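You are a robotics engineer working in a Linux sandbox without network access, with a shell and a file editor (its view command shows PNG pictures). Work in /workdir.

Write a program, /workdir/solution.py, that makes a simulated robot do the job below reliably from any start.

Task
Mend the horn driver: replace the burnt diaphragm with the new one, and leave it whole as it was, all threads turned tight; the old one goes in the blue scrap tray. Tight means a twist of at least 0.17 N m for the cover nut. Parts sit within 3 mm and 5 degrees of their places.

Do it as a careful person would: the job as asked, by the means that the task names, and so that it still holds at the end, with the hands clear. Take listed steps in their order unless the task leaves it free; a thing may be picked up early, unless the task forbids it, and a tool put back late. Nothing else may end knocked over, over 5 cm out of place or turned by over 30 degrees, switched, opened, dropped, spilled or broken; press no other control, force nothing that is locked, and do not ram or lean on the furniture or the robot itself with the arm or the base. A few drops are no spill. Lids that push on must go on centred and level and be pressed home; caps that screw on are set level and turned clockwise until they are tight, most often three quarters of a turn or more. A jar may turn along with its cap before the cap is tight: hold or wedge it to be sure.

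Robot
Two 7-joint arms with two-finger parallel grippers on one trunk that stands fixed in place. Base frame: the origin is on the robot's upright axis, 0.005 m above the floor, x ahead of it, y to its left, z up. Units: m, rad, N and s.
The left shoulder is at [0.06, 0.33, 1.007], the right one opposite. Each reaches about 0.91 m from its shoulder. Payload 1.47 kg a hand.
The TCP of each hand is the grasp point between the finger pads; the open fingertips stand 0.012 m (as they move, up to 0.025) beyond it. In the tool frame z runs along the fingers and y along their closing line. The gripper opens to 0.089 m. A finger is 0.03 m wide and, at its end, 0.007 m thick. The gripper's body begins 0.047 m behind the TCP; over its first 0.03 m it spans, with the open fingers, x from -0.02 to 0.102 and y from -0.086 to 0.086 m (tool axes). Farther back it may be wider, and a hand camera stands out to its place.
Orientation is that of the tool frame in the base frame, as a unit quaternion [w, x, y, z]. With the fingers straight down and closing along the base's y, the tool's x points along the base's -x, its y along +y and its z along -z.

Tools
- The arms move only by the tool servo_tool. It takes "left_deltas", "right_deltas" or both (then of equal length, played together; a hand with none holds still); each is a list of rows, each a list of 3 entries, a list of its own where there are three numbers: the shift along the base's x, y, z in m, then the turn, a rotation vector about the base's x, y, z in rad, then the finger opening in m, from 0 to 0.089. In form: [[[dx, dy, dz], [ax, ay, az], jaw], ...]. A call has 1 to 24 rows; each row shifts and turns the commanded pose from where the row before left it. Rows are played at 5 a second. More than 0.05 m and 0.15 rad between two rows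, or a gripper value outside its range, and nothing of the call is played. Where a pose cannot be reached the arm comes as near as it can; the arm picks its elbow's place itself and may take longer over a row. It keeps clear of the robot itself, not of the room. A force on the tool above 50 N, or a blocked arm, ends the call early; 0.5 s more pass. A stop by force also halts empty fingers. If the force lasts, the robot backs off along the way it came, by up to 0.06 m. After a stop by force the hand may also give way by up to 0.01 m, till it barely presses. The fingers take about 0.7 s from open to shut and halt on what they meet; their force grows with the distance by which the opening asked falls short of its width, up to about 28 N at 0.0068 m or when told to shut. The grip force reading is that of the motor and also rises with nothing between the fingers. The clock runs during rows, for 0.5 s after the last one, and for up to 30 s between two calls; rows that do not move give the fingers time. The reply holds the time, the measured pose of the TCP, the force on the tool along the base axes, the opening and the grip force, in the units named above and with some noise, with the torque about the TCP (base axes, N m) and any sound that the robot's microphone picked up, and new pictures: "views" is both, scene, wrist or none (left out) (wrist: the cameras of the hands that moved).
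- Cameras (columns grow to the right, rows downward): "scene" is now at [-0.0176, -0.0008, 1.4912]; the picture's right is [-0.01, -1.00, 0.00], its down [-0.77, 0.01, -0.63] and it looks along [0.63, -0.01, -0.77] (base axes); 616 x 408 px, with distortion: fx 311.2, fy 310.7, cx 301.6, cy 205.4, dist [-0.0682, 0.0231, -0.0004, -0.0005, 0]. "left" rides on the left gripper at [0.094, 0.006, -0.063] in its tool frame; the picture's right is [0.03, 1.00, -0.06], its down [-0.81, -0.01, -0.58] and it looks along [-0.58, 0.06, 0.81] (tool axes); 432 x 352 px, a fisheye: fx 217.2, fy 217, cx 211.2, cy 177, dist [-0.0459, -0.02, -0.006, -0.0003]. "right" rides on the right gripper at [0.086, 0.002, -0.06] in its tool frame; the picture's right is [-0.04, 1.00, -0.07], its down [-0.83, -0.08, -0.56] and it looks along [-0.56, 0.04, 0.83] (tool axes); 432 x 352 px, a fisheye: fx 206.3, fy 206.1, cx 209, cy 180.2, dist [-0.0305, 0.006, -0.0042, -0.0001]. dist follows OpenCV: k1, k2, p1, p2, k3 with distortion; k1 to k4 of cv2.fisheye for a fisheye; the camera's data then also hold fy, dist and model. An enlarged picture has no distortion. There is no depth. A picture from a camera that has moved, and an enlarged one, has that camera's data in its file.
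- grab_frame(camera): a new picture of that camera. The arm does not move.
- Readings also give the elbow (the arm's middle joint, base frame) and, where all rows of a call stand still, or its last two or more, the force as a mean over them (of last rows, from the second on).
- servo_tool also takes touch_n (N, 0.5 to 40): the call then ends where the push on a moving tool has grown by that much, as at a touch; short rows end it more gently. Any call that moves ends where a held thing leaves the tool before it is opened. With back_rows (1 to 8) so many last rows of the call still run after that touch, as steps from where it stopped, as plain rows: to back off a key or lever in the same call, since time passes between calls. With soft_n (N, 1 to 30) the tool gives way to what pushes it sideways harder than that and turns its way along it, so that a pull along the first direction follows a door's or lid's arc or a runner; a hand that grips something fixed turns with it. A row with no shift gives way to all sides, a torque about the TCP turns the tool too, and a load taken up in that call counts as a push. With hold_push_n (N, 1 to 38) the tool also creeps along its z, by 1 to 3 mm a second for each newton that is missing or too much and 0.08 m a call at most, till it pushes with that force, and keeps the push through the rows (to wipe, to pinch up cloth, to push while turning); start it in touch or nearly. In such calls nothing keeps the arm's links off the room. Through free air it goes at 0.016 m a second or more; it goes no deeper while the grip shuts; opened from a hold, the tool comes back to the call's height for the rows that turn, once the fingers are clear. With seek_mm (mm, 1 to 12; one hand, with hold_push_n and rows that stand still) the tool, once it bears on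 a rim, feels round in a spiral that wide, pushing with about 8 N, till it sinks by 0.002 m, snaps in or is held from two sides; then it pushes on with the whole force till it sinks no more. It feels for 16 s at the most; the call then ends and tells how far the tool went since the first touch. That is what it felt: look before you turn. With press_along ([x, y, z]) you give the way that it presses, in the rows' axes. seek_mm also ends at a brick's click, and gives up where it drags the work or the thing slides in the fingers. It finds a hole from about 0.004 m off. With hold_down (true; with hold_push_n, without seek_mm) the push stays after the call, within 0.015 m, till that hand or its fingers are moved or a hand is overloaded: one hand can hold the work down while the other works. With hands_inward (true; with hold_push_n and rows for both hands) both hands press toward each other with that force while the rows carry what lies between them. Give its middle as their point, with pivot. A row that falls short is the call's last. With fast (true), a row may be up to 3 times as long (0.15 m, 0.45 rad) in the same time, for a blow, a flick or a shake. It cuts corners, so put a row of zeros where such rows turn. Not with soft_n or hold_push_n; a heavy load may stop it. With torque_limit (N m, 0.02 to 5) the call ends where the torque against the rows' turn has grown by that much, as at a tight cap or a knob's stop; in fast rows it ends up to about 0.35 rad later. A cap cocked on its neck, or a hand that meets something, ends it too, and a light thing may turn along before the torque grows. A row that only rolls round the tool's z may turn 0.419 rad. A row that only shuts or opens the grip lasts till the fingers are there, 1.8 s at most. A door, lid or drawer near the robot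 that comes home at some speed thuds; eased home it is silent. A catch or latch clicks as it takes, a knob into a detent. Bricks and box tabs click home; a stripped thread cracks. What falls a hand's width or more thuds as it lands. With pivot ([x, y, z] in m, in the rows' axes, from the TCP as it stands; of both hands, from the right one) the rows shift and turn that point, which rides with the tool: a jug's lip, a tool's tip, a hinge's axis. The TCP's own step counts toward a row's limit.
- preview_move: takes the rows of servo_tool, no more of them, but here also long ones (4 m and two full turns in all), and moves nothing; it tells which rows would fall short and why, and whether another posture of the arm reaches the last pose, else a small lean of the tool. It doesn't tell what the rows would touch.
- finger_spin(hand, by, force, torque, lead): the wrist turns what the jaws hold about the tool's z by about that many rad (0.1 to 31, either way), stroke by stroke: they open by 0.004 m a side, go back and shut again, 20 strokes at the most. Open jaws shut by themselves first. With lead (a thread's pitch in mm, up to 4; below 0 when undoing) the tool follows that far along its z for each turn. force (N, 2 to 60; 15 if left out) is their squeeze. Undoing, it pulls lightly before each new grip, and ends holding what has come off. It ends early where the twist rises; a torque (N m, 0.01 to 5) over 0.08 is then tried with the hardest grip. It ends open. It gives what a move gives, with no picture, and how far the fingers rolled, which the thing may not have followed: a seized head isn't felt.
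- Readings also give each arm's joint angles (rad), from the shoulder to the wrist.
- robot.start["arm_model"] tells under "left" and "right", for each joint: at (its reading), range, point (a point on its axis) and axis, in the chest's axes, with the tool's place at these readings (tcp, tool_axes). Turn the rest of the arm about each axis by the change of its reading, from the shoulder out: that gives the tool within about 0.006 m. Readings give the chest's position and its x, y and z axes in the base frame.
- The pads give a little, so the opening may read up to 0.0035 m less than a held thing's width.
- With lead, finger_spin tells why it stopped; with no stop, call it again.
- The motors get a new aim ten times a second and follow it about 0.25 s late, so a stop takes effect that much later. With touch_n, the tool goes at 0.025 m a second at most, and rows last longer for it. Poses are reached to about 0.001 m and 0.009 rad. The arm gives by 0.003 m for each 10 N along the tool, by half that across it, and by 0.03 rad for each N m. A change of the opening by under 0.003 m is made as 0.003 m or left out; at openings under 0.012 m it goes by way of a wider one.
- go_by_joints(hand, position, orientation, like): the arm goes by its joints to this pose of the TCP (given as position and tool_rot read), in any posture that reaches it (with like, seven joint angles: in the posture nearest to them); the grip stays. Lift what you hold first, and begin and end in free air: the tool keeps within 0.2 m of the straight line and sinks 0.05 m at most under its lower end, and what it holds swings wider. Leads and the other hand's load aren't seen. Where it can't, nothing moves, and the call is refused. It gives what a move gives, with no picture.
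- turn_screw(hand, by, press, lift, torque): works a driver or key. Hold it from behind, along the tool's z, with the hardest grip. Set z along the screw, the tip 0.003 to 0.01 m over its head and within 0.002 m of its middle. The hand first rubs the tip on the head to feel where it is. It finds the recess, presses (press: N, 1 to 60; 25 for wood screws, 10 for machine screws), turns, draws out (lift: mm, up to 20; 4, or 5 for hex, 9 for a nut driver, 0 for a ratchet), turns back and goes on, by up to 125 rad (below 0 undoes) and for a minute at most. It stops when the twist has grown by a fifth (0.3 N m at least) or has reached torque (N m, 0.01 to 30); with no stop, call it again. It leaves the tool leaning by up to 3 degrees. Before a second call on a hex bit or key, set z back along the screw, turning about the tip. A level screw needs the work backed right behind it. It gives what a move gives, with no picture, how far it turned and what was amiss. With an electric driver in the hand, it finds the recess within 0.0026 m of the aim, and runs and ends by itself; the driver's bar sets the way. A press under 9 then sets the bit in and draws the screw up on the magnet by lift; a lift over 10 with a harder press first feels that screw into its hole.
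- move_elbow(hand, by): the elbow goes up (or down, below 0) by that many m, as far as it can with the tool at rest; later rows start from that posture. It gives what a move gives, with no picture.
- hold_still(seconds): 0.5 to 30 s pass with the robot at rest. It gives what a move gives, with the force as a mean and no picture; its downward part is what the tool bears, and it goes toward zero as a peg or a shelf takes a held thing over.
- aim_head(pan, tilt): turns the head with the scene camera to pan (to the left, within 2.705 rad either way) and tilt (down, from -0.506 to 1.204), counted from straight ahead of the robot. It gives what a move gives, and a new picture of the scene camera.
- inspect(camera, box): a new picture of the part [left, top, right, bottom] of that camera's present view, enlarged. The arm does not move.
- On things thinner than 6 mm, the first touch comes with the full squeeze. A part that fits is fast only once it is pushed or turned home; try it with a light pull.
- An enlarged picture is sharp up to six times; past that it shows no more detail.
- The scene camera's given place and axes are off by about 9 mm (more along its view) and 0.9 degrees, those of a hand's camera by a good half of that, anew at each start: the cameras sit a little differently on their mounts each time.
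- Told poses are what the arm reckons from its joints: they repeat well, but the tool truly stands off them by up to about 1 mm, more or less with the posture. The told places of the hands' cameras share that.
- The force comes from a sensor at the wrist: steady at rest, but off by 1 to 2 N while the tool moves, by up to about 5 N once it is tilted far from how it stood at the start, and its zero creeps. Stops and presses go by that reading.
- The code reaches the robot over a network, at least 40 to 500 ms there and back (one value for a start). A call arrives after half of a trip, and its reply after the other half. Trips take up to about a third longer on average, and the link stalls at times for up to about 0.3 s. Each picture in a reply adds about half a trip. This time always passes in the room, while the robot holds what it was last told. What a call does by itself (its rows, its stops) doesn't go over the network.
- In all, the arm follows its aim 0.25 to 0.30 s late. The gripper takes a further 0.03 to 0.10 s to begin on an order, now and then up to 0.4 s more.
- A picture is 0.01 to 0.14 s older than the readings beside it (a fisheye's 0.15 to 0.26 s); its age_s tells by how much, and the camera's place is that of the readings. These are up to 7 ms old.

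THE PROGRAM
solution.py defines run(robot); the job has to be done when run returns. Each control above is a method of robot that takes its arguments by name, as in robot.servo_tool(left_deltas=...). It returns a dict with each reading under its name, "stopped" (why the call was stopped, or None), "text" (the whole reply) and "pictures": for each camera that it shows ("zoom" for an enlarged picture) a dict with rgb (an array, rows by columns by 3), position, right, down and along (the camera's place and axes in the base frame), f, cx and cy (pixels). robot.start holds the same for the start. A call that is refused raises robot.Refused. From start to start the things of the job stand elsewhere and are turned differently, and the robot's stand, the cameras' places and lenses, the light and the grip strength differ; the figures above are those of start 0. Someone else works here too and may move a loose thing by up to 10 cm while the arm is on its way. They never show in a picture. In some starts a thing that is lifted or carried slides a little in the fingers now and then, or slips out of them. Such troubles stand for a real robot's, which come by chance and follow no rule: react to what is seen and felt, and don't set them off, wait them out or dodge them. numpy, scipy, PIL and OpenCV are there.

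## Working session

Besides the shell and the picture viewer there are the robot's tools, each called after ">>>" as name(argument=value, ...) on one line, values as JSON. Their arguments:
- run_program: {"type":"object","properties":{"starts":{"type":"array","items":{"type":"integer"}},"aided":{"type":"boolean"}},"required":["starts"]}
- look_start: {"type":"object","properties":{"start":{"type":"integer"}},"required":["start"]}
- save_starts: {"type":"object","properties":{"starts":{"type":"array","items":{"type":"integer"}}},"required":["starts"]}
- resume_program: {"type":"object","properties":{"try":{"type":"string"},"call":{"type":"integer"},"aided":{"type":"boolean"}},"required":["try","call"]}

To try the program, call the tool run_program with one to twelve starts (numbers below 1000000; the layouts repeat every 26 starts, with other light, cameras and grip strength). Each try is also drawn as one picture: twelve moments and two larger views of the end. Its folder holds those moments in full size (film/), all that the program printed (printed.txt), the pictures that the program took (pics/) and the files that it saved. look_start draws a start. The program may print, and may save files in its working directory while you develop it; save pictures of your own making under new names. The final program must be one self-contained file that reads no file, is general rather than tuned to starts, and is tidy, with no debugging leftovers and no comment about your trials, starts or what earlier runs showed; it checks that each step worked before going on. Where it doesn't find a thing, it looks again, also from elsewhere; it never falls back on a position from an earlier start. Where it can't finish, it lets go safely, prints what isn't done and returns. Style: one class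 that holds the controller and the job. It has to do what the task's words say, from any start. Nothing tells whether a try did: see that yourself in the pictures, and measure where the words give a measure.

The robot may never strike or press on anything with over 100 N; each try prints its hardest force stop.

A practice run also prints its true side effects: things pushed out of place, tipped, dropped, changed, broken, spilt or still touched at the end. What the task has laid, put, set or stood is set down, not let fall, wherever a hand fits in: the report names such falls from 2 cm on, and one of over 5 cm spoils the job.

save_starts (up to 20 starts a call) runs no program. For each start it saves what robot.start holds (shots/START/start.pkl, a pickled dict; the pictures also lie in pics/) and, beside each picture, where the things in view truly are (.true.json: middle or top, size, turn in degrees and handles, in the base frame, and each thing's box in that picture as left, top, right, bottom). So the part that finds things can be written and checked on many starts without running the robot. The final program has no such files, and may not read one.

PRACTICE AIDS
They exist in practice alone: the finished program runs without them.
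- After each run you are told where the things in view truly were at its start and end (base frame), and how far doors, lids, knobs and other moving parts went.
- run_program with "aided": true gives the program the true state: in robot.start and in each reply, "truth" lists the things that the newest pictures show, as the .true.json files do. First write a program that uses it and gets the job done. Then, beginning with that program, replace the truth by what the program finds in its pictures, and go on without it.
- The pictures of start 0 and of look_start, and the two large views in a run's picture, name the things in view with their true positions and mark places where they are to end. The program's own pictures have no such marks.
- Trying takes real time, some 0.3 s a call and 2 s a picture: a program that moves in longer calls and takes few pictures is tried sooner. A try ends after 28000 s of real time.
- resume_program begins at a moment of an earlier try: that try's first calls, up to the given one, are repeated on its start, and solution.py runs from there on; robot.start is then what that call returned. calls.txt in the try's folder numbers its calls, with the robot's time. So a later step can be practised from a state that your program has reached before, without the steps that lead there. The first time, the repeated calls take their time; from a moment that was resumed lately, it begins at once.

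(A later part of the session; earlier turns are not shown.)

```bash
cd /workdir && wc -l core.py dev.py && sed -n 1,420p core.py
```

```text
 1188 core.py
   61 dev.py
 1249 total
"""Mends a horn driver: opens it, scraps the burnt diaphragm, fits the new one and closes it.

Every part is described by a few upright tubes. Their outlines are fitted to the edges in the
pictures, which gives a pose: [x, y, z of the foot, yaw, tilt about x, tilt about y].
A step that finds something amiss raises RuntimeError and is tried again from a safe state.
"""
from functools import partial
from types import SimpleNamespace

import cv2
import numpy as np
from scipy import ndimage
from scipy.optimize import least_squares
from scipy.spatial.transform import Rotation

UP = np.array([0.0, 0.0, 1.0])

# Shapes at nominal size, as tubes: x, y, bottom, top, outer radius, inner radius.
STUDS = [(0.0517 * np.cos(a), 0.0517 * np.sin(a)) for a in np.radians([0, 120, 240])]
PLATE_TOP, RING_SEAT, POST_TOP, NUT_SEAT, STUD_TOP = 0.044, 0.053, 0.0598, 0.0658, 0.077
MAGNET = ([(0, 0, 0.0342, PLATE_TOP, 0.0627, 0)]
          + [(x, y, PLATE_TOP, POST_TOP, 0.0075, 0) for x, y in STUDS]
          + [(x, y, POST_TOP, STUD_TOP - 0.0008, 0.0028, 0) for x, y in STUDS])
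COVER = ([(0, 0, 0, 0.006, 0.063, 0), (0, 0, 0.006, 0.025, 0.0165, 0), (0, 0, 0.025, 0.025, 0, 0.0103)]
         + [(x, y, 0.006, 0.006, 0, 0.0035) for x, y in STUDS])
NUT = [(0, 0, 0.005, 0.016, 0.0102, 0), (0, 0, 0.016, 0.016, 0, 0.0031)]
RING = [(0, 0, 0.0009, 0.0065, 0.0258, 0.0185)]
DIAPHRAGM = [(0, 0, 0.0009, 0.0086, 0.0255, 0), (0, 0, 0.0086, 0.0104, 0.0176, 0)]
TRAY_FLOOR, TRAY_RIM, TRAY_WALL = 0.004, 0.022, 0.004

# Colours, from the logarithms of red / green, blue / green and brightness against the bench.
COLOURS = {
    'brass': lambda red, blue, light: (blue < -0.17) & (red > -0.12) & (red < 0.33),
    'orange': lambda red, blue, light: (red > 0.3) & (blue < -0.15),
    'blue': lambda red, blue, light: blue - red > 0.17,
    'deep blue': lambda red, blue, light: (blue - red > 0.5) & (blue > 0.28),
    'cream': lambda red, blue, light: (np.hypot(red, blue) < 0.22) & (light > -0.9),
    'dark': lambda red, blue, light: (light < -0.5) & (blue - red < 0.12) & (red < 0.35),
}

USUAL_BENCH = 0.76      # only aims the first looks; the height is then measured
TRAVEL = 0.14           # height of the TCP over the bench between places
REST = np.array([0.36, 0.57, 1.08])
REST_JOINTS = [-0.64, -0.32, 0.0, 2.04, 0.0, 1.42, 0.9]
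ROLL = 2.5              # the hand's turn to either side of pointing its camera away from the shoulder
WRIST_BACK, WRIST_ASIDE, ARM_LENGTH = 0.247, 0.076, 0.636
FINGERTIP = ([0, 0.021, 0.033, 0.052, 0.07, 0.089], [0.0244, 0.0253, 0.0246, 0.0225, 0.0188, 0.0123])
LEAD = 0.001 / (2 * np.pi)
TIGHT, TIGHT_AIM = 0.20, 0.26


class HornMender:
    """The controller of both arms, its eyes, and the job."""

    def __init__(self, robot):
        self.robot = robot
        self.state = dict(robot.start)
        self.hands = [self.new_hand('left', 1), self.new_hand('right', -1)]
        self.main = self.hands[0]
        self.head = SimpleNamespace(name='scene', pan=None, lens=None, fix=np.zeros(6), white=None)
        self.bench, self.scale = USUAL_BENCH, 1.0
        self.map = self.tray = self.home = None
        self.driver = self.new_part('driver', MAGNET)
        self.cover = self.new_part('cover', COVER, 'blue', 0.028, 0.033, 0.0095, (0, 0, POST_TOP))
        self.ring = self.new_part('spacer ring', RING, 'cream', 0.022, 0.052, 0.0018, (0, 0, RING_SEAT))
        self.old = self.new_part('burnt diaphragm', DIAPHRAGM, 'dark', 0.022, 0.052, 0.0018, (0, 0, PLATE_TOP))
        self.new = self.new_part('new diaphragm', DIAPHRAGM, 'orange', 0.022, 0.052, 0.0018, (0, 0, PLATE_TOP))
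        self.nuts = [self.new_part(f'nut {i + 1}', NUT, 'brass', 0.007, 0.021, 0.003, (x, y, NUT_SEAT))
                     for i, (x, y) in enumerate(STUDS)]
        self.parts = [*self.nuts, self.cover, self.ring, self.old, self.new]
        for part in self.parts:
            part.mounted = part is not self.new

    def new_hand(self, name, side):
        hand = SimpleNamespace(name=name, side=side, shoulder=np.array([0.06, 0.33 * side, 1.007]),
                               jaw=0.089, holding=None, resting=True, calibrated=False,
                               lens=self.state['pictures'][name], fix=np.zeros(6), white=None)
        self.follow_readings(hand)
        hand.lens_pose = hand.position, hand.rotation
        return hand

    @staticmethod
    def new_part(name, tubes, colour=None, face=0.0, width=0.0, grip=0.0, seat=(0, 0, 0)):
        """face: a radius that shows the colour; grip: the fingertips' height over the foot."""
        return SimpleNamespace(name=name, tubes=np.array(tubes), colour=colour, face=face, width=width,
                               grip=grip, seat=np.array(seat), threaded=tubes is NUT,
                               pose=None, mounted=False, proud=0.0, lost=False, grip_yaw=0.0)

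    # ------------------------------------------------------------------ geometry

    @staticmethod
    def wrap(angle, period=2 * np.pi):
        return (angle + period / 2) % period - period / 2

    @staticmethod
    def attitude(yaw, lean=0.0):
        """Fingers down with the camera toward yaw; a lean swings the fingers toward the camera's side."""
        return Rotation.from_euler('ZYX', [yaw, -lean, np.pi])

    @staticmethod
    def frame(pose):
        return Rotation.from_rotvec([pose[4], pose[5], 0]) * Rotation.from_rotvec(pose[3] * UP)

    @staticmethod
    def tilt(pose):
        return np.hypot(pose[4], pose[5])

    @staticmethod
    def along(yaw):
        return np.array([np.cos(yaw), np.sin(yaw), 0.0])

    @staticmethod
    def circle(radius, count):
        angles = np.linspace(0, 2 * np.pi, count, endpoint=False)
        return radius * np.c_[np.cos(angles), np.sin(angles), np.zeros(count)]

    @staticmethod
    def around(pose, reach, step, rises=(0,), turns=(0,)):
        """A grid of poses about the given one."""
        line = np.arange(-reach, reach + step / 2, step)
        return pose + np.stack(np.meshgrid(line, line, rises, turns, 0, 0), -1).reshape(-1, 6)

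    @staticmethod
    def bearing(hand, point):
        return np.arctan2(point[1] - hand.shoulder[1], point[0] - hand.shoulder[0])

    def height(self, part):
        return part.tubes[:, 3].max() * self.scale

    def radius(self, part):
        return part.tubes[0, 4] * self.scale

    def seat_pose(self, part):
        return self.driver.pose + np.r_[self.frame(self.driver.pose).apply(part.seat * self.scale), 0, 0, 0]

    def set_driver(self, pose):
        self.driver.pose = pose
        for part in self.parts:
            if part.mounted:
                part.pose = self.seat_pose(part)
                part.pose[2] += part.proud

    def assembly(self):
        """The tubes of the driver with all that is mounted on it."""
        return np.vstack([self.driver.tubes] + [part.tubes + np.r_[part.seat, part.seat[2], 0, 0]
                                                for part in self.parts if part.mounted])

    def standing(self, but=None):
        """The things whose places are known and that are in no hand."""
        skip = [but] + [hand.holding for hand in self.hands]
        return [thing for thing in [self.driver] + self.parts
                if thing.pose is not None and not thing.lost and all(thing is not other for other in skip)]

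    def outside_tray(self, points):
        """How far points lie outside the tray's outline (below zero: inside)."""
        local = (points[..., :3] - self.tray.pose[:3]) @ self.frame(self.tray.pose).as_matrix()
        return (np.abs(local[..., :2]) - self.tray.size / 2).max(-1)

    # ------------------------------------------------------------------ moving

    def call(self, tool, **arguments):
        reply = getattr(self.robot, tool)(**arguments)
        self.state.update(reply)
        return reply

    def read(self, hand, name):
        return np.array(self.state[f'{hand.name}_{name}'], float)

    def measured(self, hand):
        return self.read(hand, 'position'), Rotation.from_quat(np.roll(self.read(hand, 'tool_rot'), -1))

    def heading(self, hand):
        """The yaw and lean of the commanded pose."""
        x, bearing = hand.rotation.apply([1, 0, 0]), self.bearing(hand, hand.position)
        return bearing + self.wrap(np.arctan2(x[1], x[0]) - bearing), np.arcsin(x[2])

    def follow_readings(self, hand):
        hand.position, hand.rotation = self.measured(hand)
        hand.yaw, hand.lean = self.heading(hand)

    def play(self, hand, path, **options):
        """Runs through waypoints [x, y, z, yaw, lean, jaw]; returns why it stopped early, or None."""
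        for first in range(0, len(path), 24):
            origin, rows = hand.position, []
            for *position, hand.yaw, hand.lean, hand.jaw in path[first:first + 24]:
                shift = np.round(position - hand.position, 4)
                turn = np.round((self.attitude(hand.yaw, hand.lean) * hand.rotation.inv()).as_rotvec(), 3)
                hand.position, hand.rotation = hand.position + shift, Rotation.from_rotvec(turn) * hand.rotation
                rows.append([shift.tolist(), turn.tolist(), float(hand.jaw)])
            stopped = self.call('servo_tool', **{f'{hand.name}_deltas': rows}, **options)['stopped']
            way = hand.position - origin
            if stopped and "row's line" in stopped and way.any():
                hand.position = origin + way * (way @ (self.read(hand, 'position') - origin)) / (way @ way)
            elif stopped:
                self.follow_readings(hand)
            if stopped:
                return stopped
        return None

    def line(self, hand, position=None, yaw=None, lean=None, jaw=None, step=0.04, turn=0.13, pause=0):
        """Waypoints along a straight line; what is left out stays as it is."""
        start = np.r_[hand.position, self.heading(hand), hand.jaw if jaw is None else jaw]
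        goal = np.r_[hand.position if position is None else position, hand.yaw if yaw is None else yaw,
                     hand.lean if lean is None else lean, start[5]]
        way = goal - start
        count = int(np.ceil(max(np.linalg.norm(way[:3]) / step, np.linalg.norm(way[3:5]) / turn, 1)))
        return [start + way * k / count for k in range(1, count + 1)] + [goal] * pause

    def move(self, hand, position=None, guard=None, **how):
        """A move through free air; with a guard it stops at a push of that many newtons."""
        stopped = self.play(hand, self.line(hand, position, **how), **({'touch_n': guard} if guard else {}))
        self.check_hold(hand)
        if stopped:
            raise RuntimeError(stopped)

    def settle(self, hand, position):
        """A short move that is corrected till the readings agree with it."""
        for _ in range(5):
            self.move(hand, position, pause=2)
            error = self.read(hand, 'position') - position
            if np.linalg.norm(error[:2]) < 0.0006 and abs(error[2]) < 0.0008:
                return
            hand.position = hand.position + np.clip(0.7 * error, -0.003, 0.003)

    def touch_down(self, hand, level, force=3.0):
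        """Feels down to a little under a TCP level; returns how far over it the hand met something."""
        goal = np.r_[hand.position[:2], level - 0.005]
        step = max(0.001, (hand.position[2] - goal[2]) / 21)
        stopped = self.play(hand, self.line(hand, goal, step=step, pause=2), touch_n=force)
        self.check_hold(hand)
        if not stopped:
            raise RuntimeError('nothing was felt under the hand')
        return self.read(hand, 'position')[2] - level

    def overreach(self, hand, points, yaw=0.0, lean=0.0):
        """By how much the arm is too short for these places of the TCP."""
        axis = self.attitude(yaw, lean).apply(UP)
        wrist = points - WRIST_BACK * axis - hand.shoulder
        across = np.linalg.norm(np.cross(wrist, axis), axis=-1) - WRIST_ASIDE
        return np.hypot(across, wrist @ axis) - ARM_LENGTH

    def within_reach(self, hand, point, yaw, lean):
        """The nearest reachable place on the way from a point toward the shoulder."""
        places = point - np.arange(0, 0.4, 0.002)[:, None] * self.along(self.bearing(hand, point))
        return places[np.argmax(self.overreach(hand, places, yaw, lean) < 0.003)]

    def rise(self, hand):
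        if hand.position[2] < self.bench + TRAVEL - 0.005:
            self.move(hand, self.within_reach(hand, np.r_[hand.position[:2], self.bench + TRAVEL], hand.yaw, hand.lean))

    def travel(self, hand, point, yaw, lean=0.0, jaw=None, height=TRAVEL):
        """Goes over everything on the bench to above a point, with the other hand out of the way."""
        for other in self.hands:
            if other is not hand:
                self.rest(other)
        if hand.resting:
            bearing = self.bearing(hand, point)
            self.swing(hand, self.ready_point(hand, point), yaw,
                       [-hand.side * bearing, 0.25, 0.0, 1.6, 0.0, 1.3, hand.side * (yaw - bearing)])
            hand.resting = False
        self.rise(hand)
        goal = self.within_reach(hand, np.r_[point[:2], self.bench + height], yaw, lean)
        self.move(hand, goal, yaw=yaw, lean=lean, jaw=jaw, pause=2)

    def ready_point(self, hand, point):
        """A place in free air on the way to a point."""
        return hand.shoulder + 0.54 * self.along(self.bearing(hand, point))

    def swing(self, hand, position, yaw, joints):
        """Goes by the joints, into a posture that leaves the wrist room to roll both ways."""
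        self.call('go_by_joints', hand=hand.name, position=position.tolist(), like=[float(q) for q in joints],
                  orientation=np.roll(self.attitude(yaw).as_quat(), 1).tolist())
        self.follow_readings(hand)
        hand.lean = 0.0

    def rest(self, hand):
        if not hand.resting:
            self.rise(hand)
            self.move(hand, self.ready_point(hand, hand.position), lean=0.0)
            self.fold(hand)

    def fold(self, hand):
        self.swing(hand, REST * [1, hand.side, 1], hand.side * np.pi / 2, REST_JOINTS)
        hand.resting = True

    # ------------------------------------------------------------------ pictures

    @staticmethod
    def axes(picture):
        return np.array([picture['right'], picture['down'], picture['along']])

    def corrected(self, picture, fix):
        """The picture with its camera shifted and turned by a fix, given in the camera's axes."""
        right, down, along = Rotation.from_rotvec(fix[3:]).as_matrix() @ self.axes(picture)
        return {**picture, 'position': picture['position'] + fix[:3] @ self.axes(picture),
                'right': right, 'down': down, 'along': along}

    def project(self, picture, points):
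        local = (points - picture['position']) @ self.axes(picture).T
        off, k = np.hypot(local[..., 0], local[..., 1]) + 1e-12, picture.get('dist')
        if k is not None and picture.get('model') == 'fisheye':
            angle = np.arctan2(off, local[..., 2])
            bent = angle * np.polyval([*k[::-1], 1], angle ** 2)
        else:
            slope = off / np.maximum(local[..., 2], 1e-3)
            bent = slope if k is None else slope * np.polyval([k[1], k[0], 1], slope ** 2)
        focal = [picture['f'], picture.get('fy', picture['f'])]
        return local[..., :2] * (bent / off)[..., None] * focal + [picture['cx'], picture['cy']]

    @staticmethod
    def sample(image, pixels):
        """The channels of an image at (column, row) places, channel first; zero outside it."""
        places = [pixels[..., 1], pixels[..., 0]]
        return np.array([ndimage.map_coordinates(channel, places, order=1, output=np.float32)
                         for channel in np.atleast_3d(image).transpose(2, 0, 1)])

    @staticmethod
    def tints(rgb):
        red, green, blue = cv2.split(np.log(cv2.GaussianBlur(rgb.astype(np.float32), (0, 0), 1.0) + 8))
        return np.dstack([red - green, blue - green, green])

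    def develop(self, camera, picture):
        return {**self.corrected(picture, camera.fix), 'raw': picture,
                'tints': self.tints(picture['rgb']) - camera.white}

    def snap(self, camera):
        """A whole picture; a camera's first one, of the bench, sets its white."""
        picture = self.call('grab_frame', camera=camera.name)['pictures'][camera.name]
        if camera.white is None:
            tints = self.tints(picture['rgb']).reshape(-1, 3)
            tints = tints[(np.abs(tints[:, :2]) < 0.3).all(1)]
            camera.white = np.median(tints[tints[:, 2] > np.percentile(tints[:, 2], 88)], 0)
        return self.develop(camera, picture)

    def enlarge(self, camera, box):
        reply = self.call('inspect', camera=camera.name, box=[int(edge) for edge in box])
        return self.develop(camera, reply['pictures']['zoom'])

    def zoom(self, camera, point, radius):
        """An enlarged picture of what lies within a radius of a point."""
        lens = camera.lens
        if camera is not self.head:
            position, rotation = self.measured(camera)
            turn = rotation * camera.lens_pose[1].inv()
            lens = {**lens, 'position': position + turn.apply(lens['position'] - camera.lens_pose[0]),
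                    **{axis: turn.apply(lens[axis]) for axis in ('right', 'down', 'along')}}
        lens = self.corrected(lens, camera.fix)
        rims = np.vstack([point + self.circle(radius, 24) + rise * UP for rise in (-0.004, 0.018)])
        local = (rims - lens['position']) @ self.axes(lens).T
        slopes = np.clip(local[:, :2] / np.maximum(local[:, 2:], 0.01), -0.85, 0.85)
        corners = np.array([[x, y, 1] for y in (slopes[:, 1].min(), slopes[:, 1].max())
                            for x in (slopes[:, 0].min(), slopes[:, 0].max())])
        u, v = self.project(lens, lens['position'] + corners @ self.axes(lens)).T
        size = np.array(lens['rgb'].shape[1::-1])
        low = np.clip([max(u[0], u[2]), max(v[0], v[1])], 0, size - 24)
        high = np.clip([min(u[1], u[3]), min(v[2], v[3])], low + 24, size)
        return self.enlarge(camera, [*low, *high])

    # ------------------------------------------------------------------ fitting shapes

    def outline(self, tubes, pose, picture):
        """Points and tangents, in the shape's own axes, of the edges that the camera can see."""
        tubes = tubes * self.scale
        eye = self.frame(pose).inv().apply(picture['position'] - pose[:3])
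        points, tangents = [], []
        for x, y, bottom, top, outer, inner in tubes:
            for radius in filter(None, (outer, inner)):
                rim = self.circle(radius, int(np.clip(4000 * radius, 20, 72)))
                for z in {bottom, top}:
                    points.append(rim + [x, y, z])
                    tangents.append(np.cross(UP, rim) / radius)
            away, heights = np.hypot(eye[0] - x, eye[1] - y), np.arange(bottom + 0.001, top - 0.001, 0.0015)
            if away > 2 * outer:
                for angle in np.arctan2(eye[1] - y, eye[0] - x) + np.arccos(outer / away) * np.array([-1, 1]):
                    points.append([x, y, 0] + outer * self.along(angle) + heights[:, None] * UP)
                    tangents.append(np.tile(UP, (len(heights), 1)))
        points, tangents = np.vstack(points), np.vstack(tangents)
        rays, seen = eye - points, np.ones(len(points), bool)
        for x, y, bottom, top, outer, inner in tubes:
            share = (np.linspace(bottom, top, 10)[:, None] - points[:, 2]) / rays[:, 2]
            off = np.hypot(points[:, 0] + share * rays[:, 0] - x, points[:, 1] + share * rays[:, 1] - y)
            seen &= ~((share > 1e-6) & (off < outer - 1e-5) & (off > inner + 1e-5)).any(0)
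        return points[seen], tangents[seen]

    def trace(self, picture, points, tangents):
        """Where edge points fall in a picture, and the edge's normals there."""
        pixels = self.project(picture, points)
        ahead = self.project(picture, points + 1e-4 * tangents) - pixels
        return pixels, ahead[..., ::-1] * [1, -1] / (np.linalg.norm(ahead, axis=-1, keepdims=True) + 1e-12)

    @staticmethod
    def gradients(picture, blur):
        image = cv2.GaussianBlur(np.sqrt(picture['rgb'].astype(np.float32) + 8), (0, 0), blur)
        return cv2.Sobel(image, -1, 1, 0) * blur / 8, cv2.Sobel(image, -1, 0, 1) * blur / 8

    def match(self, picture, tubes, poses, slack):
        """For each pose, how well (up to 1) the picture has edges along the outline, give or take a slack."""
        distance = np.linalg.norm(poses[:, :3].mean(0) - picture['position'])
        blur = max(0.8, slack * picture['f'] / distance)
        gx, gy = self.gradients(picture, blur)
        field = np.dstack([(gx * gx - gy * gy).sum(2), (2 * gx * gy).sum(2)])
        field /= ndimage.maximum_filter((gx * gx + gy * gy).sum(2), 2 * int(blur) + 1)[..., None] + 0.008
        scores = np.zeros(len(poses))
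        for yaw in np.unique(poses[:, 3]):
            group = np.flatnonzero(poses[:, 3] == yaw)
            for batch in np.array_split(group, len(group) // 1500 + 1):
                middle = poses[batch].mean(0)
                points, tangents = map(self.frame(middle).apply, self.outline(tubes, middle, picture))
                pixels, normals = self.trace(picture, points + poses[batch, None, :3], tangents)
                (straight, skew), nx, ny = self.sample(field, pixels), normals[..., 0], normals[..., 1]
                scores[batch] = (straight * (nx * nx - ny * ny) + 2 * skew * nx * ny).mean(1)
        return scores

    def nearest_edges(self, picture, tubes, pose, span):
        """Finds the edges beside an outline; returns a function that tells how far a pose misses them."""
        points, tangents = self.outline(tubes, pose, picture)
        pixels, normals = self.trace(picture, self.frame(pose).apply(points) + pose[:3], self.frame(pose).apply(tangents))
        width = max(2.5, span * picture['f'] / np.linalg.norm(pose[:3] - picture['position']))
        steps = np.linspace(-width, width, 41)
        places = pixels[:, None] + steps[:, None] * normals[:, None]
```

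```bash
cd /workdir && sed -n 420,820p core.py
```

```text
        places = pixels[:, None] + steps[:, None] * normals[:, None]
        gx, gy = (self.sample(gradient, places) for gradient in self.gradients(picture, 1.0))
        strength = np.linalg.norm(gx * normals[:, :1] + gy * normals[:, 1:], axis=0)
        peaks = strength[:, 1:-1] * (strength[:, 1:-1] >= np.maximum(strength[:, :-2], strength[:, 2:]))
        peaks = peaks * np.exp(-(steps[1:-1] / width) ** 2)
        offsets, weights = steps[1 + peaks.argmax(1)], peaks.max(1) / (peaks.max(1) + 0.1)

        def misses(other):
            moved = self.project(picture, self.frame(other).apply(points) + other[:3]) - pixels
            return weights * ((moved * normals).sum(1) - offsets) / width
        return misses

    def best_match(self, pictures, tubes, poses, slack):
        return poses[np.argmax(sum(self.match(picture, tubes, poses, slack) for picture in pictures))]

    def fit(self, pictures, tubes, poses, free=(0, 1), slack=0.0007):
        """Takes the best of some poses and refines its free entries; returns the pose and its match."""
        pose = self.best_match(pictures, tubes, poses, slack)
        ray = np.r_[sum(picture['position'] - pose[:3] for picture in pictures), 0, 0, 0]
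        rises = np.arange(-0.012, 0.013, 0.002) if 2 in free else [0]
        poses = np.vstack([self.around(pose + rise * ray / ray[2], 0.003, 0.0006) for rise in rises])
        pose = self.best_match(pictures, tubes, poses, 0.0004)
        basis = np.eye(6)[list(free)] * [1, 1, 1, 30, 30, 30] * 0.001
        for span in (0.002, 0.0012, 0.0008, 0.0006):
            edges = [self.nearest_edges(picture, tubes, pose, span) for picture in pictures]
            change = least_squares(lambda x: np.hstack([0.01 * x] + [misses(pose + x @ basis) for misses in edges]),
                                   np.zeros(len(basis)), loss='cauchy', f_scale=0.2).x
            pose = pose + change @ basis
        return pose, min(self.match(picture, tubes, pose[None], 0.0003)[0] for picture in pictures)

    def coloured(self, picture, part, poses):
        """Which of the poses have the part's colour on their upper face."""
        face = (self.circle(part.face, 16) + part.tubes[0, 3] * UP) * self.scale
        tints = self.sample(picture['tints'], self.project(picture, poses[:, None, :3] + face))
        return (COLOURS[part.colour](*tints) & tints.any(0)).mean(1) > 0.45

    def spot(self, pictures, part, poses, free=(0, 1), slack=0.0007):
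        """The pose of a part that is seen at about one of the given poses, or None."""
        poses = poses[self.coloured(pictures[-1], part, poses)]
        if not len(poses):
            return None
        pose, score = self.fit(pictures, part.tubes, poses, free, slack)
        if part is self.cover and not part.mounted:
            poses = self.around(pose, 0, 1, turns=np.radians(np.arange(-60, 60, 2)))
            pose, score = self.fit(pictures, part.tubes, poses, (*free, 3))
        return pose if score > 0.35 else None

    def spot_tray(self, picture, centre, reach):
        """The tray's pose and size from the largest deep blue patch, or None."""
        cell = 0.002
        line = np.arange(-reach, reach, cell)
        points = np.stack(np.meshgrid(centre[0] + line, centre[1] + line, self.bench + TRAY_RIM), -1)[:, :, 0]
        blue = COLOURS['deep blue'](*cv2.split(picture['tints'])) & ~self.silhouettes(picture, 0.004)
        plan = self.sample(blue.astype(np.float32), self.project(picture, points))[0] > 0.5
        patches = cv2.findContours(plan.astype(np.uint8), cv2.RETR_EXTERNAL, cv2.CHAIN_APPROX_NONE)[0]
        boxes = [box for box in map(cv2.minAreaRect, patches) if 0.035 < min(box[1]) * cell < 0.13]
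        if not boxes:
            return None
        middle, size, angle = max(boxes, key=lambda box: min(box[1]))
        pose = np.r_[centre[:2] - reach + np.array(middle) * cell, self.bench, np.radians(angle), 0, 0]
        return SimpleNamespace(pose=pose, size=np.array(size) * cell)

    # ------------------------------------------------------------------ room on the bench

    def silhouettes(self, picture, margin, tray=False):
        """A mask of the known things in a picture."""
        bodies = [(thing.pose[:3] + self.circle(self.radius(thing) + margin, 24), self.height(thing))
                  for thing in self.standing()]
        if tray:
            corners = np.array([[1, 1, 0], [1, -1, 0], [-1, -1, 0], [-1, 1, 0]]) * np.r_[self.tray.size / 2 + margin, 0]
            bodies.append((self.tray.pose[:3] + self.frame(self.tray.pose).apply(corners), TRAY_RIM))
        mask = np.zeros(picture['rgb'].shape[:2], np.uint8)
        for foot, height in bodies:
            pixels = np.clip(self.project(picture, np.vstack([foot, foot + height * UP])), -5000, 5000)
            cv2.fillConvexPoly(mask, cv2.convexHull(pixels.astype(np.int32)), 1)
        return mask > 0

    def map_bench(self, picture):
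        """Maps the room between the other things on the bench, and how high they can be at most."""
        tints = picture['tints']
        slope = np.linalg.norm(np.dstack([cv2.Sobel(tints, -1, 1, 0), cv2.Sobel(tints, -1, 0, 1)]), axis=2) / 8
        plain = (np.hypot(tints[..., 0], tints[..., 1]) < 0.09) & (tints[..., 2] > -0.8) & (slope < 0.035)
        labels = ndimage.label(ndimage.binary_erosion(plain, iterations=2))[0]
        bench = labels == 1 + np.bincount(labels.ravel(), minlength=2)[1:].argmax()
        bench = ndimage.binary_dilation(bench, iterations=4)
        outline = cv2.fillConvexPoly(np.zeros(bench.shape, np.float32), cv2.convexHull(cv2.findNonZero(np.uint8(bench))), 1)
        labels = ndimage.label(~(bench | self.silhouettes(picture, 0.014, tray=True)))[0]
        clutter = ((labels > 0) & (np.bincount(labels.ravel())[labels] > 25)).astype(np.float32)
        cell, levels = 0.005, np.arange(0, 0.2, 0.005)
        points = np.stack(np.meshgrid(np.arange(0.3, 1.05, cell), np.arange(-0.7, 0.8, cell), self.bench), -1)[:, :, 0]
        on_bench = self.sample(outline, self.project(picture, points))[0] > 0.5
        hidden = self.sample(clutter, self.project(picture, points[:, :, None] + levels[:, None] * UP))[0] > 0.5
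        seen = self.sample(bench.astype(np.float32), self.project(picture, points))[0] > 0.5
        free = on_bench & ~hidden[..., 0] & (seen | (self.gap(points, self.standing()) < 0.04))
        self.map = SimpleNamespace(points=points, cell=cell, height=np.cumprod(hidden, 2).sum(2) * 0.005 * on_bench,
                                   room=ndimage.distance_transform_edt(free) * cell,
                                   inset=ndimage.distance_transform_edt(on_bench) * cell)

    def mapped(self, layer, points):
        return self.sample(layer, (points[..., :2] - self.map.points[0, 0, :2]) / self.map.cell)[0]

    def skyline(self, points, but=None):
        """The level of the highest thing under each point."""
        level = self.bench + self.mapped(self.map.height, points)
        outside = self.outside_tray(points)
        level = np.maximum(level, self.bench + TRAY_RIM * ((outside > -TRAY_WALL) & (outside < 0.012)))
        for thing in self.standing(but):
            tubes = thing.tubes * self.scale
            tops = thing.pose[:3] + self.frame(thing.pose).apply(tubes[:, [0, 1, 3]])
            for top, radius in zip(tops, tubes[:, 4]):
                under = np.linalg.norm(points[..., :2] - top[:2], axis=-1) < radius + 0.003
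                level = np.maximum(level, top[2] * under)
        return level

    def crowding(self, tcp, yaw, lean, jaw, but):
        """How deep the hand would reach into other things."""
        tip = np.interp(jaw, *FINGERTIP)
        fingers = [(x, side * (jaw / 2 + out), z) for x in (-0.015, 0, 0.015) for side in (-1, 1)
                   for out, z in ((0.008, tip), (0.013, tip - 0.009), (0.025, -0.012), (0.04, -0.028))]
        body = [(x, y, -0.04) for x in np.arange(-0.04, 0.125, 0.02) for y in np.arange(-0.08, 0.085, 0.02)
                if abs(y) < 0.05 or abs(x) < 0.05]
        points = tcp + self.attitude(yaw, lean).apply(fingers + body)
        depths = np.maximum(self.skyline(points, but) - points[:, 2], 0)
        return depths.max() + depths.mean()

    def stance(self, hand, part, point, offset, yaw, count=24, leans=(0.0,)):
        """The cost, yaw and lean that best bring an offset (tool axes) to a point.

        The yaws tried are count even steps round from the given one."""
        choices = []
        for turn in self.wrap(2 * np.pi / count * np.arange(count)):
            roll = self.wrap(yaw + turn - self.bearing(hand, point))
            for lean in leans if abs(roll) < ROLL + 0.1 else ():
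                heading = self.bearing(hand, point) + roll
                tcp = point - self.attitude(heading, lean).apply(offset) + 0.015 * abs(lean) * UP
                cost = (50 * max(0, self.overreach(hand, tcp + 0.025 * UP, heading, lean))
                        + 10 * self.crowding(tcp, heading, lean, part.width * self.scale + 0.01, part)
                        + 0.3 * abs(lean) + 0.006 * abs(turn) + 0.001 * roll ** 2)
                choices.append((cost, heading, lean))
        return min(choices)

    def gap(self, points, things):
        """The distance from points to the nearest of some things or the tray."""
        gaps = [np.linalg.norm(points[..., :2] - thing.pose[:2], axis=-1) - self.radius(thing) for thing in things]
        return np.min([self.outside_tray(points), *gaps], axis=0)

    def free_place(self, part, hands):
        """A roomy place that the given hands can reach; larger parts that are yet to come off choose first."""
        points = self.map.points
        room = np.minimum(self.map.room, self.gap(points, self.standing(part)))
        away = np.linalg.norm(points - self.driver.pose[:3], axis=-1)
        claims = [(thing, self.hands if thing is self.old else [self.main])
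                  for thing in (self.cover, self.old, self.ring)
                  if self.old.mounted and thing.mounted and self.radius(thing) >= self.radius(part)]
        for thing, takers in claims + [(part, hands)]:
            spare = room - max(self.radius(thing) + 0.01, thing.width / 2 + 0.028)
            brink = np.maximum(self.radius(thing) + 0.05 - self.map.inset, 0)
            cost = 0.5 * np.abs(away - 0.16) + np.maximum(0.015 - spare, 0) + 30 * np.maximum(-spare, 0) + 2 * brink
            for hand in takers:
                cost += 50 * np.maximum(self.overreach(hand, points + 0.06 * UP) + 0.006, 0)
            place = points.reshape(-1, 3)[cost.argmin()]
            room = np.minimum(room, np.linalg.norm(points - place, axis=-1) - self.radius(thing))
        return place

    # ------------------------------------------------------------------ finding things

    def overview(self, pan=0.1):
        """A picture of the bench from the head, with the arms out of the way."""
        for hand in self.hands:
            self.rest(hand)
        if pan != self.head.pan:
            self.call('aim_head', pan=pan, tilt=0.8)
            self.call('hold_still', seconds=1.0)
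            self.head.pan, self.head.lens = pan, self.snap(self.head)['raw']
        rows, columns = self.head.lens['rgb'].shape[:2]
        return self.enlarge(self.head, [0.2 * columns, 0.25 * rows, 0.8 * columns, 0.72 * rows])

    def bench_poses(self, rise=0.0):
        """Level poses all over the part of the bench that the arms can reach."""
        grid = np.meshgrid(np.arange(0.4, 0.95, 0.003), np.arange(-0.65, 0.7, 0.003), self.bench + rise, 0, 0, 0)
        return np.stack(grid, -1).reshape(-1, 6)

    def from_head(self, name, spot):
        """What spot finds in a picture from the head, which turns to both sides if need be."""
        for pan in (0.1, -0.35, 0.55):
            found = spot(self.overview(pan))
            if found is not None:
                return found
        raise RuntimeError(f'the {name} was not found')

    def survey_driver(self):
        """Finds the driver roughly, from the head."""
        def spot(picture):
            poses = self.bench_poses()
            if self.cover.mounted:
                poses = poses[self.coloured(picture, self.cover, poses + np.r_[self.cover.seat, 0, 0, 0])]
            else:
                poses = poses[np.linalg.norm(poses[:, :2] - self.driver.pose[:2], axis=1) < 0.15]
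            if not len(poses):
                return None
            tubes = self.assembly()
            pose = self.fit([picture], tubes[~tubes[:, :2].any(1)], poses, slack=0.002)[0]
            pose[3] = 0.0 if self.driver.pose is None else self.driver.pose[3]
            poses = self.around(pose, 0.012, 0.002, turns=np.radians(np.arange(-60, 60, 3)))
            pose, score = self.fit([self.zoom(self.head, pose[:3] + 0.05 * UP, 0.1)], tubes, poses, (0, 1, 3), 0.0014)
            return pose if score > 0.25 else None
        self.set_driver(self.from_head('driver', spot))

    def survey_bench(self):
        """Finds the tray and the new diaphragm from the head, and maps the rest."""
        self.tray = self.from_head('tray', lambda picture: self.spot_tray(picture, np.array([0.45, 0.0]), 0.55))
        if not self.new.mounted:
            self.new.pose = self.from_head(
                self.new.name, lambda picture: self.spot([picture], self.new, self.bench_poses(), slack=0.002))
        self.map_bench(self.overview())

    def calibrate(self, hand, marks):
        """Finds how a hand's camera truly sits, and where some parts are, by seeing them from all round.

        A shift of camera and parts together along the vertical stays open."""
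        lift = np.array([self.height(mark) * UP for mark in marks])
        guess = np.array([mark.pose[:3] for mark in marks]) + lift
        tops, fix, views = guess, hand.fix, []

        def misses(x):
            angles = [(self.project(self.corrected(raw, x[:6]), x[6:].reshape(-1, 3)) - pixels) / raw['f']
                      for raw, pixels in views]
            return np.r_[np.ravel(angles) / 0.001, x[:3] / 0.004, x[3:6] / 0.01, (x[6:] - guess.ravel()) / 0.03]

        for roll, height in ((2.0, 0.15), (2.0, 0.065), (0.0, 0.065), (-2.0, 0.065), (-2.0, 0.15)):
            self.travel(hand, tops[0], self.bearing(hand, tops[0]) + roll * hand.side, jaw=0.089,
                        height=max(tops[0, 2] - self.bench, 0.07) + height)
            if hand.white is None:
                self.snap(hand)
            reach = 0.026 if views else 0.05
            picture = self.zoom(hand, tops[0] - lift[0], self.radius(marks[0]) + reach - 0.01)
            poses = self.around(np.r_[tops[0] - lift[0], marks[0].pose[3:]], reach, 0.002, np.arange(-0.024, 0.025, 0.008))
            seen = []
            for mark in marks:
                if seen:
                    seat = self.frame(seen[0]).apply(mark.seat - marks[0].seat) * self.scale
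                    poses = self.around(seen[0] + np.r_[seat, 0, 0, 0], 0.012, 0.001)
                seen.append(self.spot([picture], mark, poses, (0, 1, 2), 0.0007 if seen else 0.0014))
                if seen[-1] is None:
                    raise RuntimeError(f'the {mark.name} is not where it was seen')
            views.append((picture['raw'], self.project(picture, np.array(seen)[:, :3] + lift)))
            result = least_squares(misses, np.r_[fix, tops.ravel()], loss='soft_l1', x_scale='jac')
            fix, tops = result.x[:6], result.x[6:].reshape(-1, 3)
        if np.abs(result.fun).max() > 7:
            raise RuntimeError(f'the views of the {marks[0].name} do not agree')
        hand.fix = fix
        return tops, self.axes(picture['raw']) @ UP

    def check_driver(self, hand):
        """Measures the driver's pose from above, and looks for it afresh if it has been moved away."""
        for _ in range(3):
            centre = self.driver.pose[:3]
            bearing = self.bearing(hand, centre)
            yaw = bearing + np.clip(hand.yaw - bearing, -2.0, 2.0)
            self.travel(hand, centre - 0.03 * self.along(yaw), yaw, jaw=0.089, height=TRAVEL + 0.02)
            picture = self.zoom(hand, centre + POST_TOP * UP, 0.078)
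            poses = self.around(self.driver.pose, 0.016, 0.002, turns=np.radians(np.arange(-12, 13, 3)))
            pose, score = self.fit([picture], self.assembly(), poses, (0, 1, 3), 0.0014)
            if score > 0.35:
                self.set_driver(pose)
                return picture
            self.survey_driver()
        raise RuntimeError('the driver cannot be made out')

    def examine(self, hand, part, pose):
        """The whole pose of a part that lies about there, from two views, or None."""
        pictures = []
        for roll in (0.9, -0.9):
            yaw = self.bearing(hand, pose) + roll
            self.travel(hand, pose[:3] - 0.03 * self.along(yaw), yaw, jaw=0.089, height=TRAVEL + 0.02)
            pictures.append(self.zoom(hand, pose[:3], self.radius(part) + 0.035))
        poses = self.around(pose, 0.026, 0.002, np.arange(-0.024, 0.025, 0.004))
        return self.spot(pictures, part, poses, (0, 1, 2, 4, 5), 0.0014)

    def resting_poses(self, part, centre, reach):
        """Where a stray part could lie about a centre: on the bench, in the tray, on the cover or on the driver."""
        poses = self.around(np.r_[centre[:2], self.bench, part.pose[3], 0, 0], reach, 0.003)
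        poses[:, 2] += TRAY_FLOOR * (self.outside_tray(poses) < 0)
        for thing in self.standing(part):
            away = np.linalg.norm(poses[:, :2] - thing.pose[:2], axis=1)
            if thing.colour == part.colour:
                poses = poses[away > self.radius(thing)]
            elif not thing.threaded:
                top = thing.pose[2] + thing.tubes[0, 3] * self.scale
                poses[:, 2] = np.maximum(poses[:, 2], top * (away < self.radius(thing)))
        return poses

    def search(self, part):
        """Finds a part that has been moved or has fallen: from the hand, and from the head."""
        hand, last = self.main, part.pose[:3].copy()
        behind = self.driver.pose[:3] + [0.1, 0, 0]
        views = [(hand, last), (self.head, last), (hand, behind)] + [(self.head, last + to) for to in self.circle(0.22, 6)]
        for camera, centre in views:
            centre = np.r_[centre[:2], self.bench]
            if camera is hand:
                yaw = self.bearing(hand, centre)
                self.travel(hand, centre + 0.02 * self.along(yaw), yaw, jaw=0.089, height=0.24)
            else:
                self.overview()
            picture = self.zoom(camera, centre + 0.02 * UP, 0.14 + self.radius(part))
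            pose = self.spot([picture], part, self.resting_poses(part, centre, 0.15), (0, 1, 2), 0.002)
            if pose is not None:
                pose = self.examine(hand, part, pose)
            if pose is not None:
                part.pose, part.lost = pose, False
                return
        raise RuntimeError(f'the {part.name} was not found')

    def sight(self, hand, part):
        """Measures a part's place from close by; it counts as lost if it isn't there."""
        picture = self.zoom(hand, part.pose[:3], self.radius(part) + 0.014)
        pose = self.spot([picture], part, self.around(part.pose, 0.018, 0.001))
        if pose is None or part.mounted and np.linalg.norm(pose[:2] - part.pose[:2]) > 0.004:
            part.lost = not part.mounted
            raise RuntimeError(f'the {part.name} is not where it was')
        if not part.mounted:
            part.pose = pose

    def sight_tray(self, hand):
        """Measures the tray from above, following it till two looks agree."""
        for _ in range(4):
            centre = self.tray.pose[:3]
            yaw = self.bearing(hand, centre)
            self.travel(hand, centre - 0.05 * self.along(yaw), yaw)
            tray = self.spot_tray(self.snap(hand), centre, 0.22)
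            if tray is None:
                break
            self.tray = tray
            if np.linalg.norm(tray.pose[:3] - centre) < 0.02 and tray.size.min() > 0.068:
                return
        raise RuntimeError('the tray is not where it was')

    # ------------------------------------------------------------------ handling

    def check_hold(self, hand):
        part = hand.holding
        if part and self.read(hand, 'width') < 0.5 * part.width:
            part.pose, part.lost, hand.holding = self.held_pose(hand), True, None
            raise RuntimeError(f'the {part.name} slipped out of the fingers')

    def note_hold(self, hand, part, pose):
        position, rotation = self.measured(hand)
        hand.holding, part.pose, part.mounted = part, pose, False
        part.offset, part.grip_yaw = rotation.inv().apply(pose[:3] - position), hand.yaw - pose[3]

    def held_pose(self, hand):
        position, rotation = self.measured(hand)
        return np.r_[position + rotation.apply(hand.holding.offset), hand.yaw - hand.holding.grip_yaw, 0, 0]

    def sight_held(self, hand):
        """Measures how the part sits in the fingers; tells whether it could be made out."""
        part, expected = hand.holding, self.held_pose(hand)
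        picture = self.zoom(hand, expected[:3], self.radius(part) + 0.008)
        pose = self.spot([picture], part, self.around(expected, 0.01, 0.001, (-0.004, 0)), (0, 1, 2, 4, 5))
        if pose is None:
            return False
        if abs(pose[2] - expected[2]) < 0.0012 and self.tilt(pose) < 0.03:
            pose = self.fit([picture], part.tubes, self.around(np.r_[expected[:3], pose[3], 0, 0], 0.01, 0.001))[0]
        self.note_hold(hand, part, pose)
        return True

    def grip_stance(self, hand, part):
        offset = (np.interp(part.width * self.scale, *FINGERTIP) + part.grip) * UP
        if part is self.cover or part.mounted:
            return self.stance(hand, part, part.pose[:3], offset, part.pose[3] + part.grip_yaw, 6)
        return self.stance(hand, part, part.pose[:3], offset, hand.yaw, leans=(0.0, 0.1, 0.2, 0.3, 0.4))

    def reach_for(self, hand, part, yaw, lean=0.0):
        """Brings the open fingers round a part, after a last look from just above it."""
        def grip_point():
            tip = part.pose[:3] + (part.grip + 0.013 * lean) * UP
            return tip - self.attitude(yaw, lean).apply(UP) * np.interp(part.width * self.scale, *FINGERTIP)
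        above = (self.height(part) - part.grip + 0.008) * UP
        if part.mounted:
            above[2] = max(above[2], (STUD_TOP - part.seat[2]) * self.scale + 0.003)
        self.travel(hand, grip_point(), yaw, lean, part.width * self.scale + 0.012)
        self.move(hand, grip_point() + above, guard=6, pause=2)
        self.sight(hand, part)
        self.settle(hand, grip_point() + above)
        self.move(hand, grip_point(), guard=6, step=0.003, pause=2)

    def grasp(self, hand, part):
        self.move(hand, jaw=0.0, pause=2)
        if abs(self.read(hand, 'width') - part.width * self.scale) > 0.004:
            raise RuntimeError(f'the fingers missed the {part.name}')

    def release(self, hand):
        if hand.holding:
            hand.holding.pose, hand.holding = self.held_pose(hand), None
        self.move(hand, jaw=min(0.089, self.read(hand, 'width') + 0.009), pause=1)
        self.move(hand, hand.position + 0.03 * UP, step=0.01)

    def pick(self, hand, part):
        if part.threaded and part.mounted:
            self.unscrew(hand, part)
        else:
```

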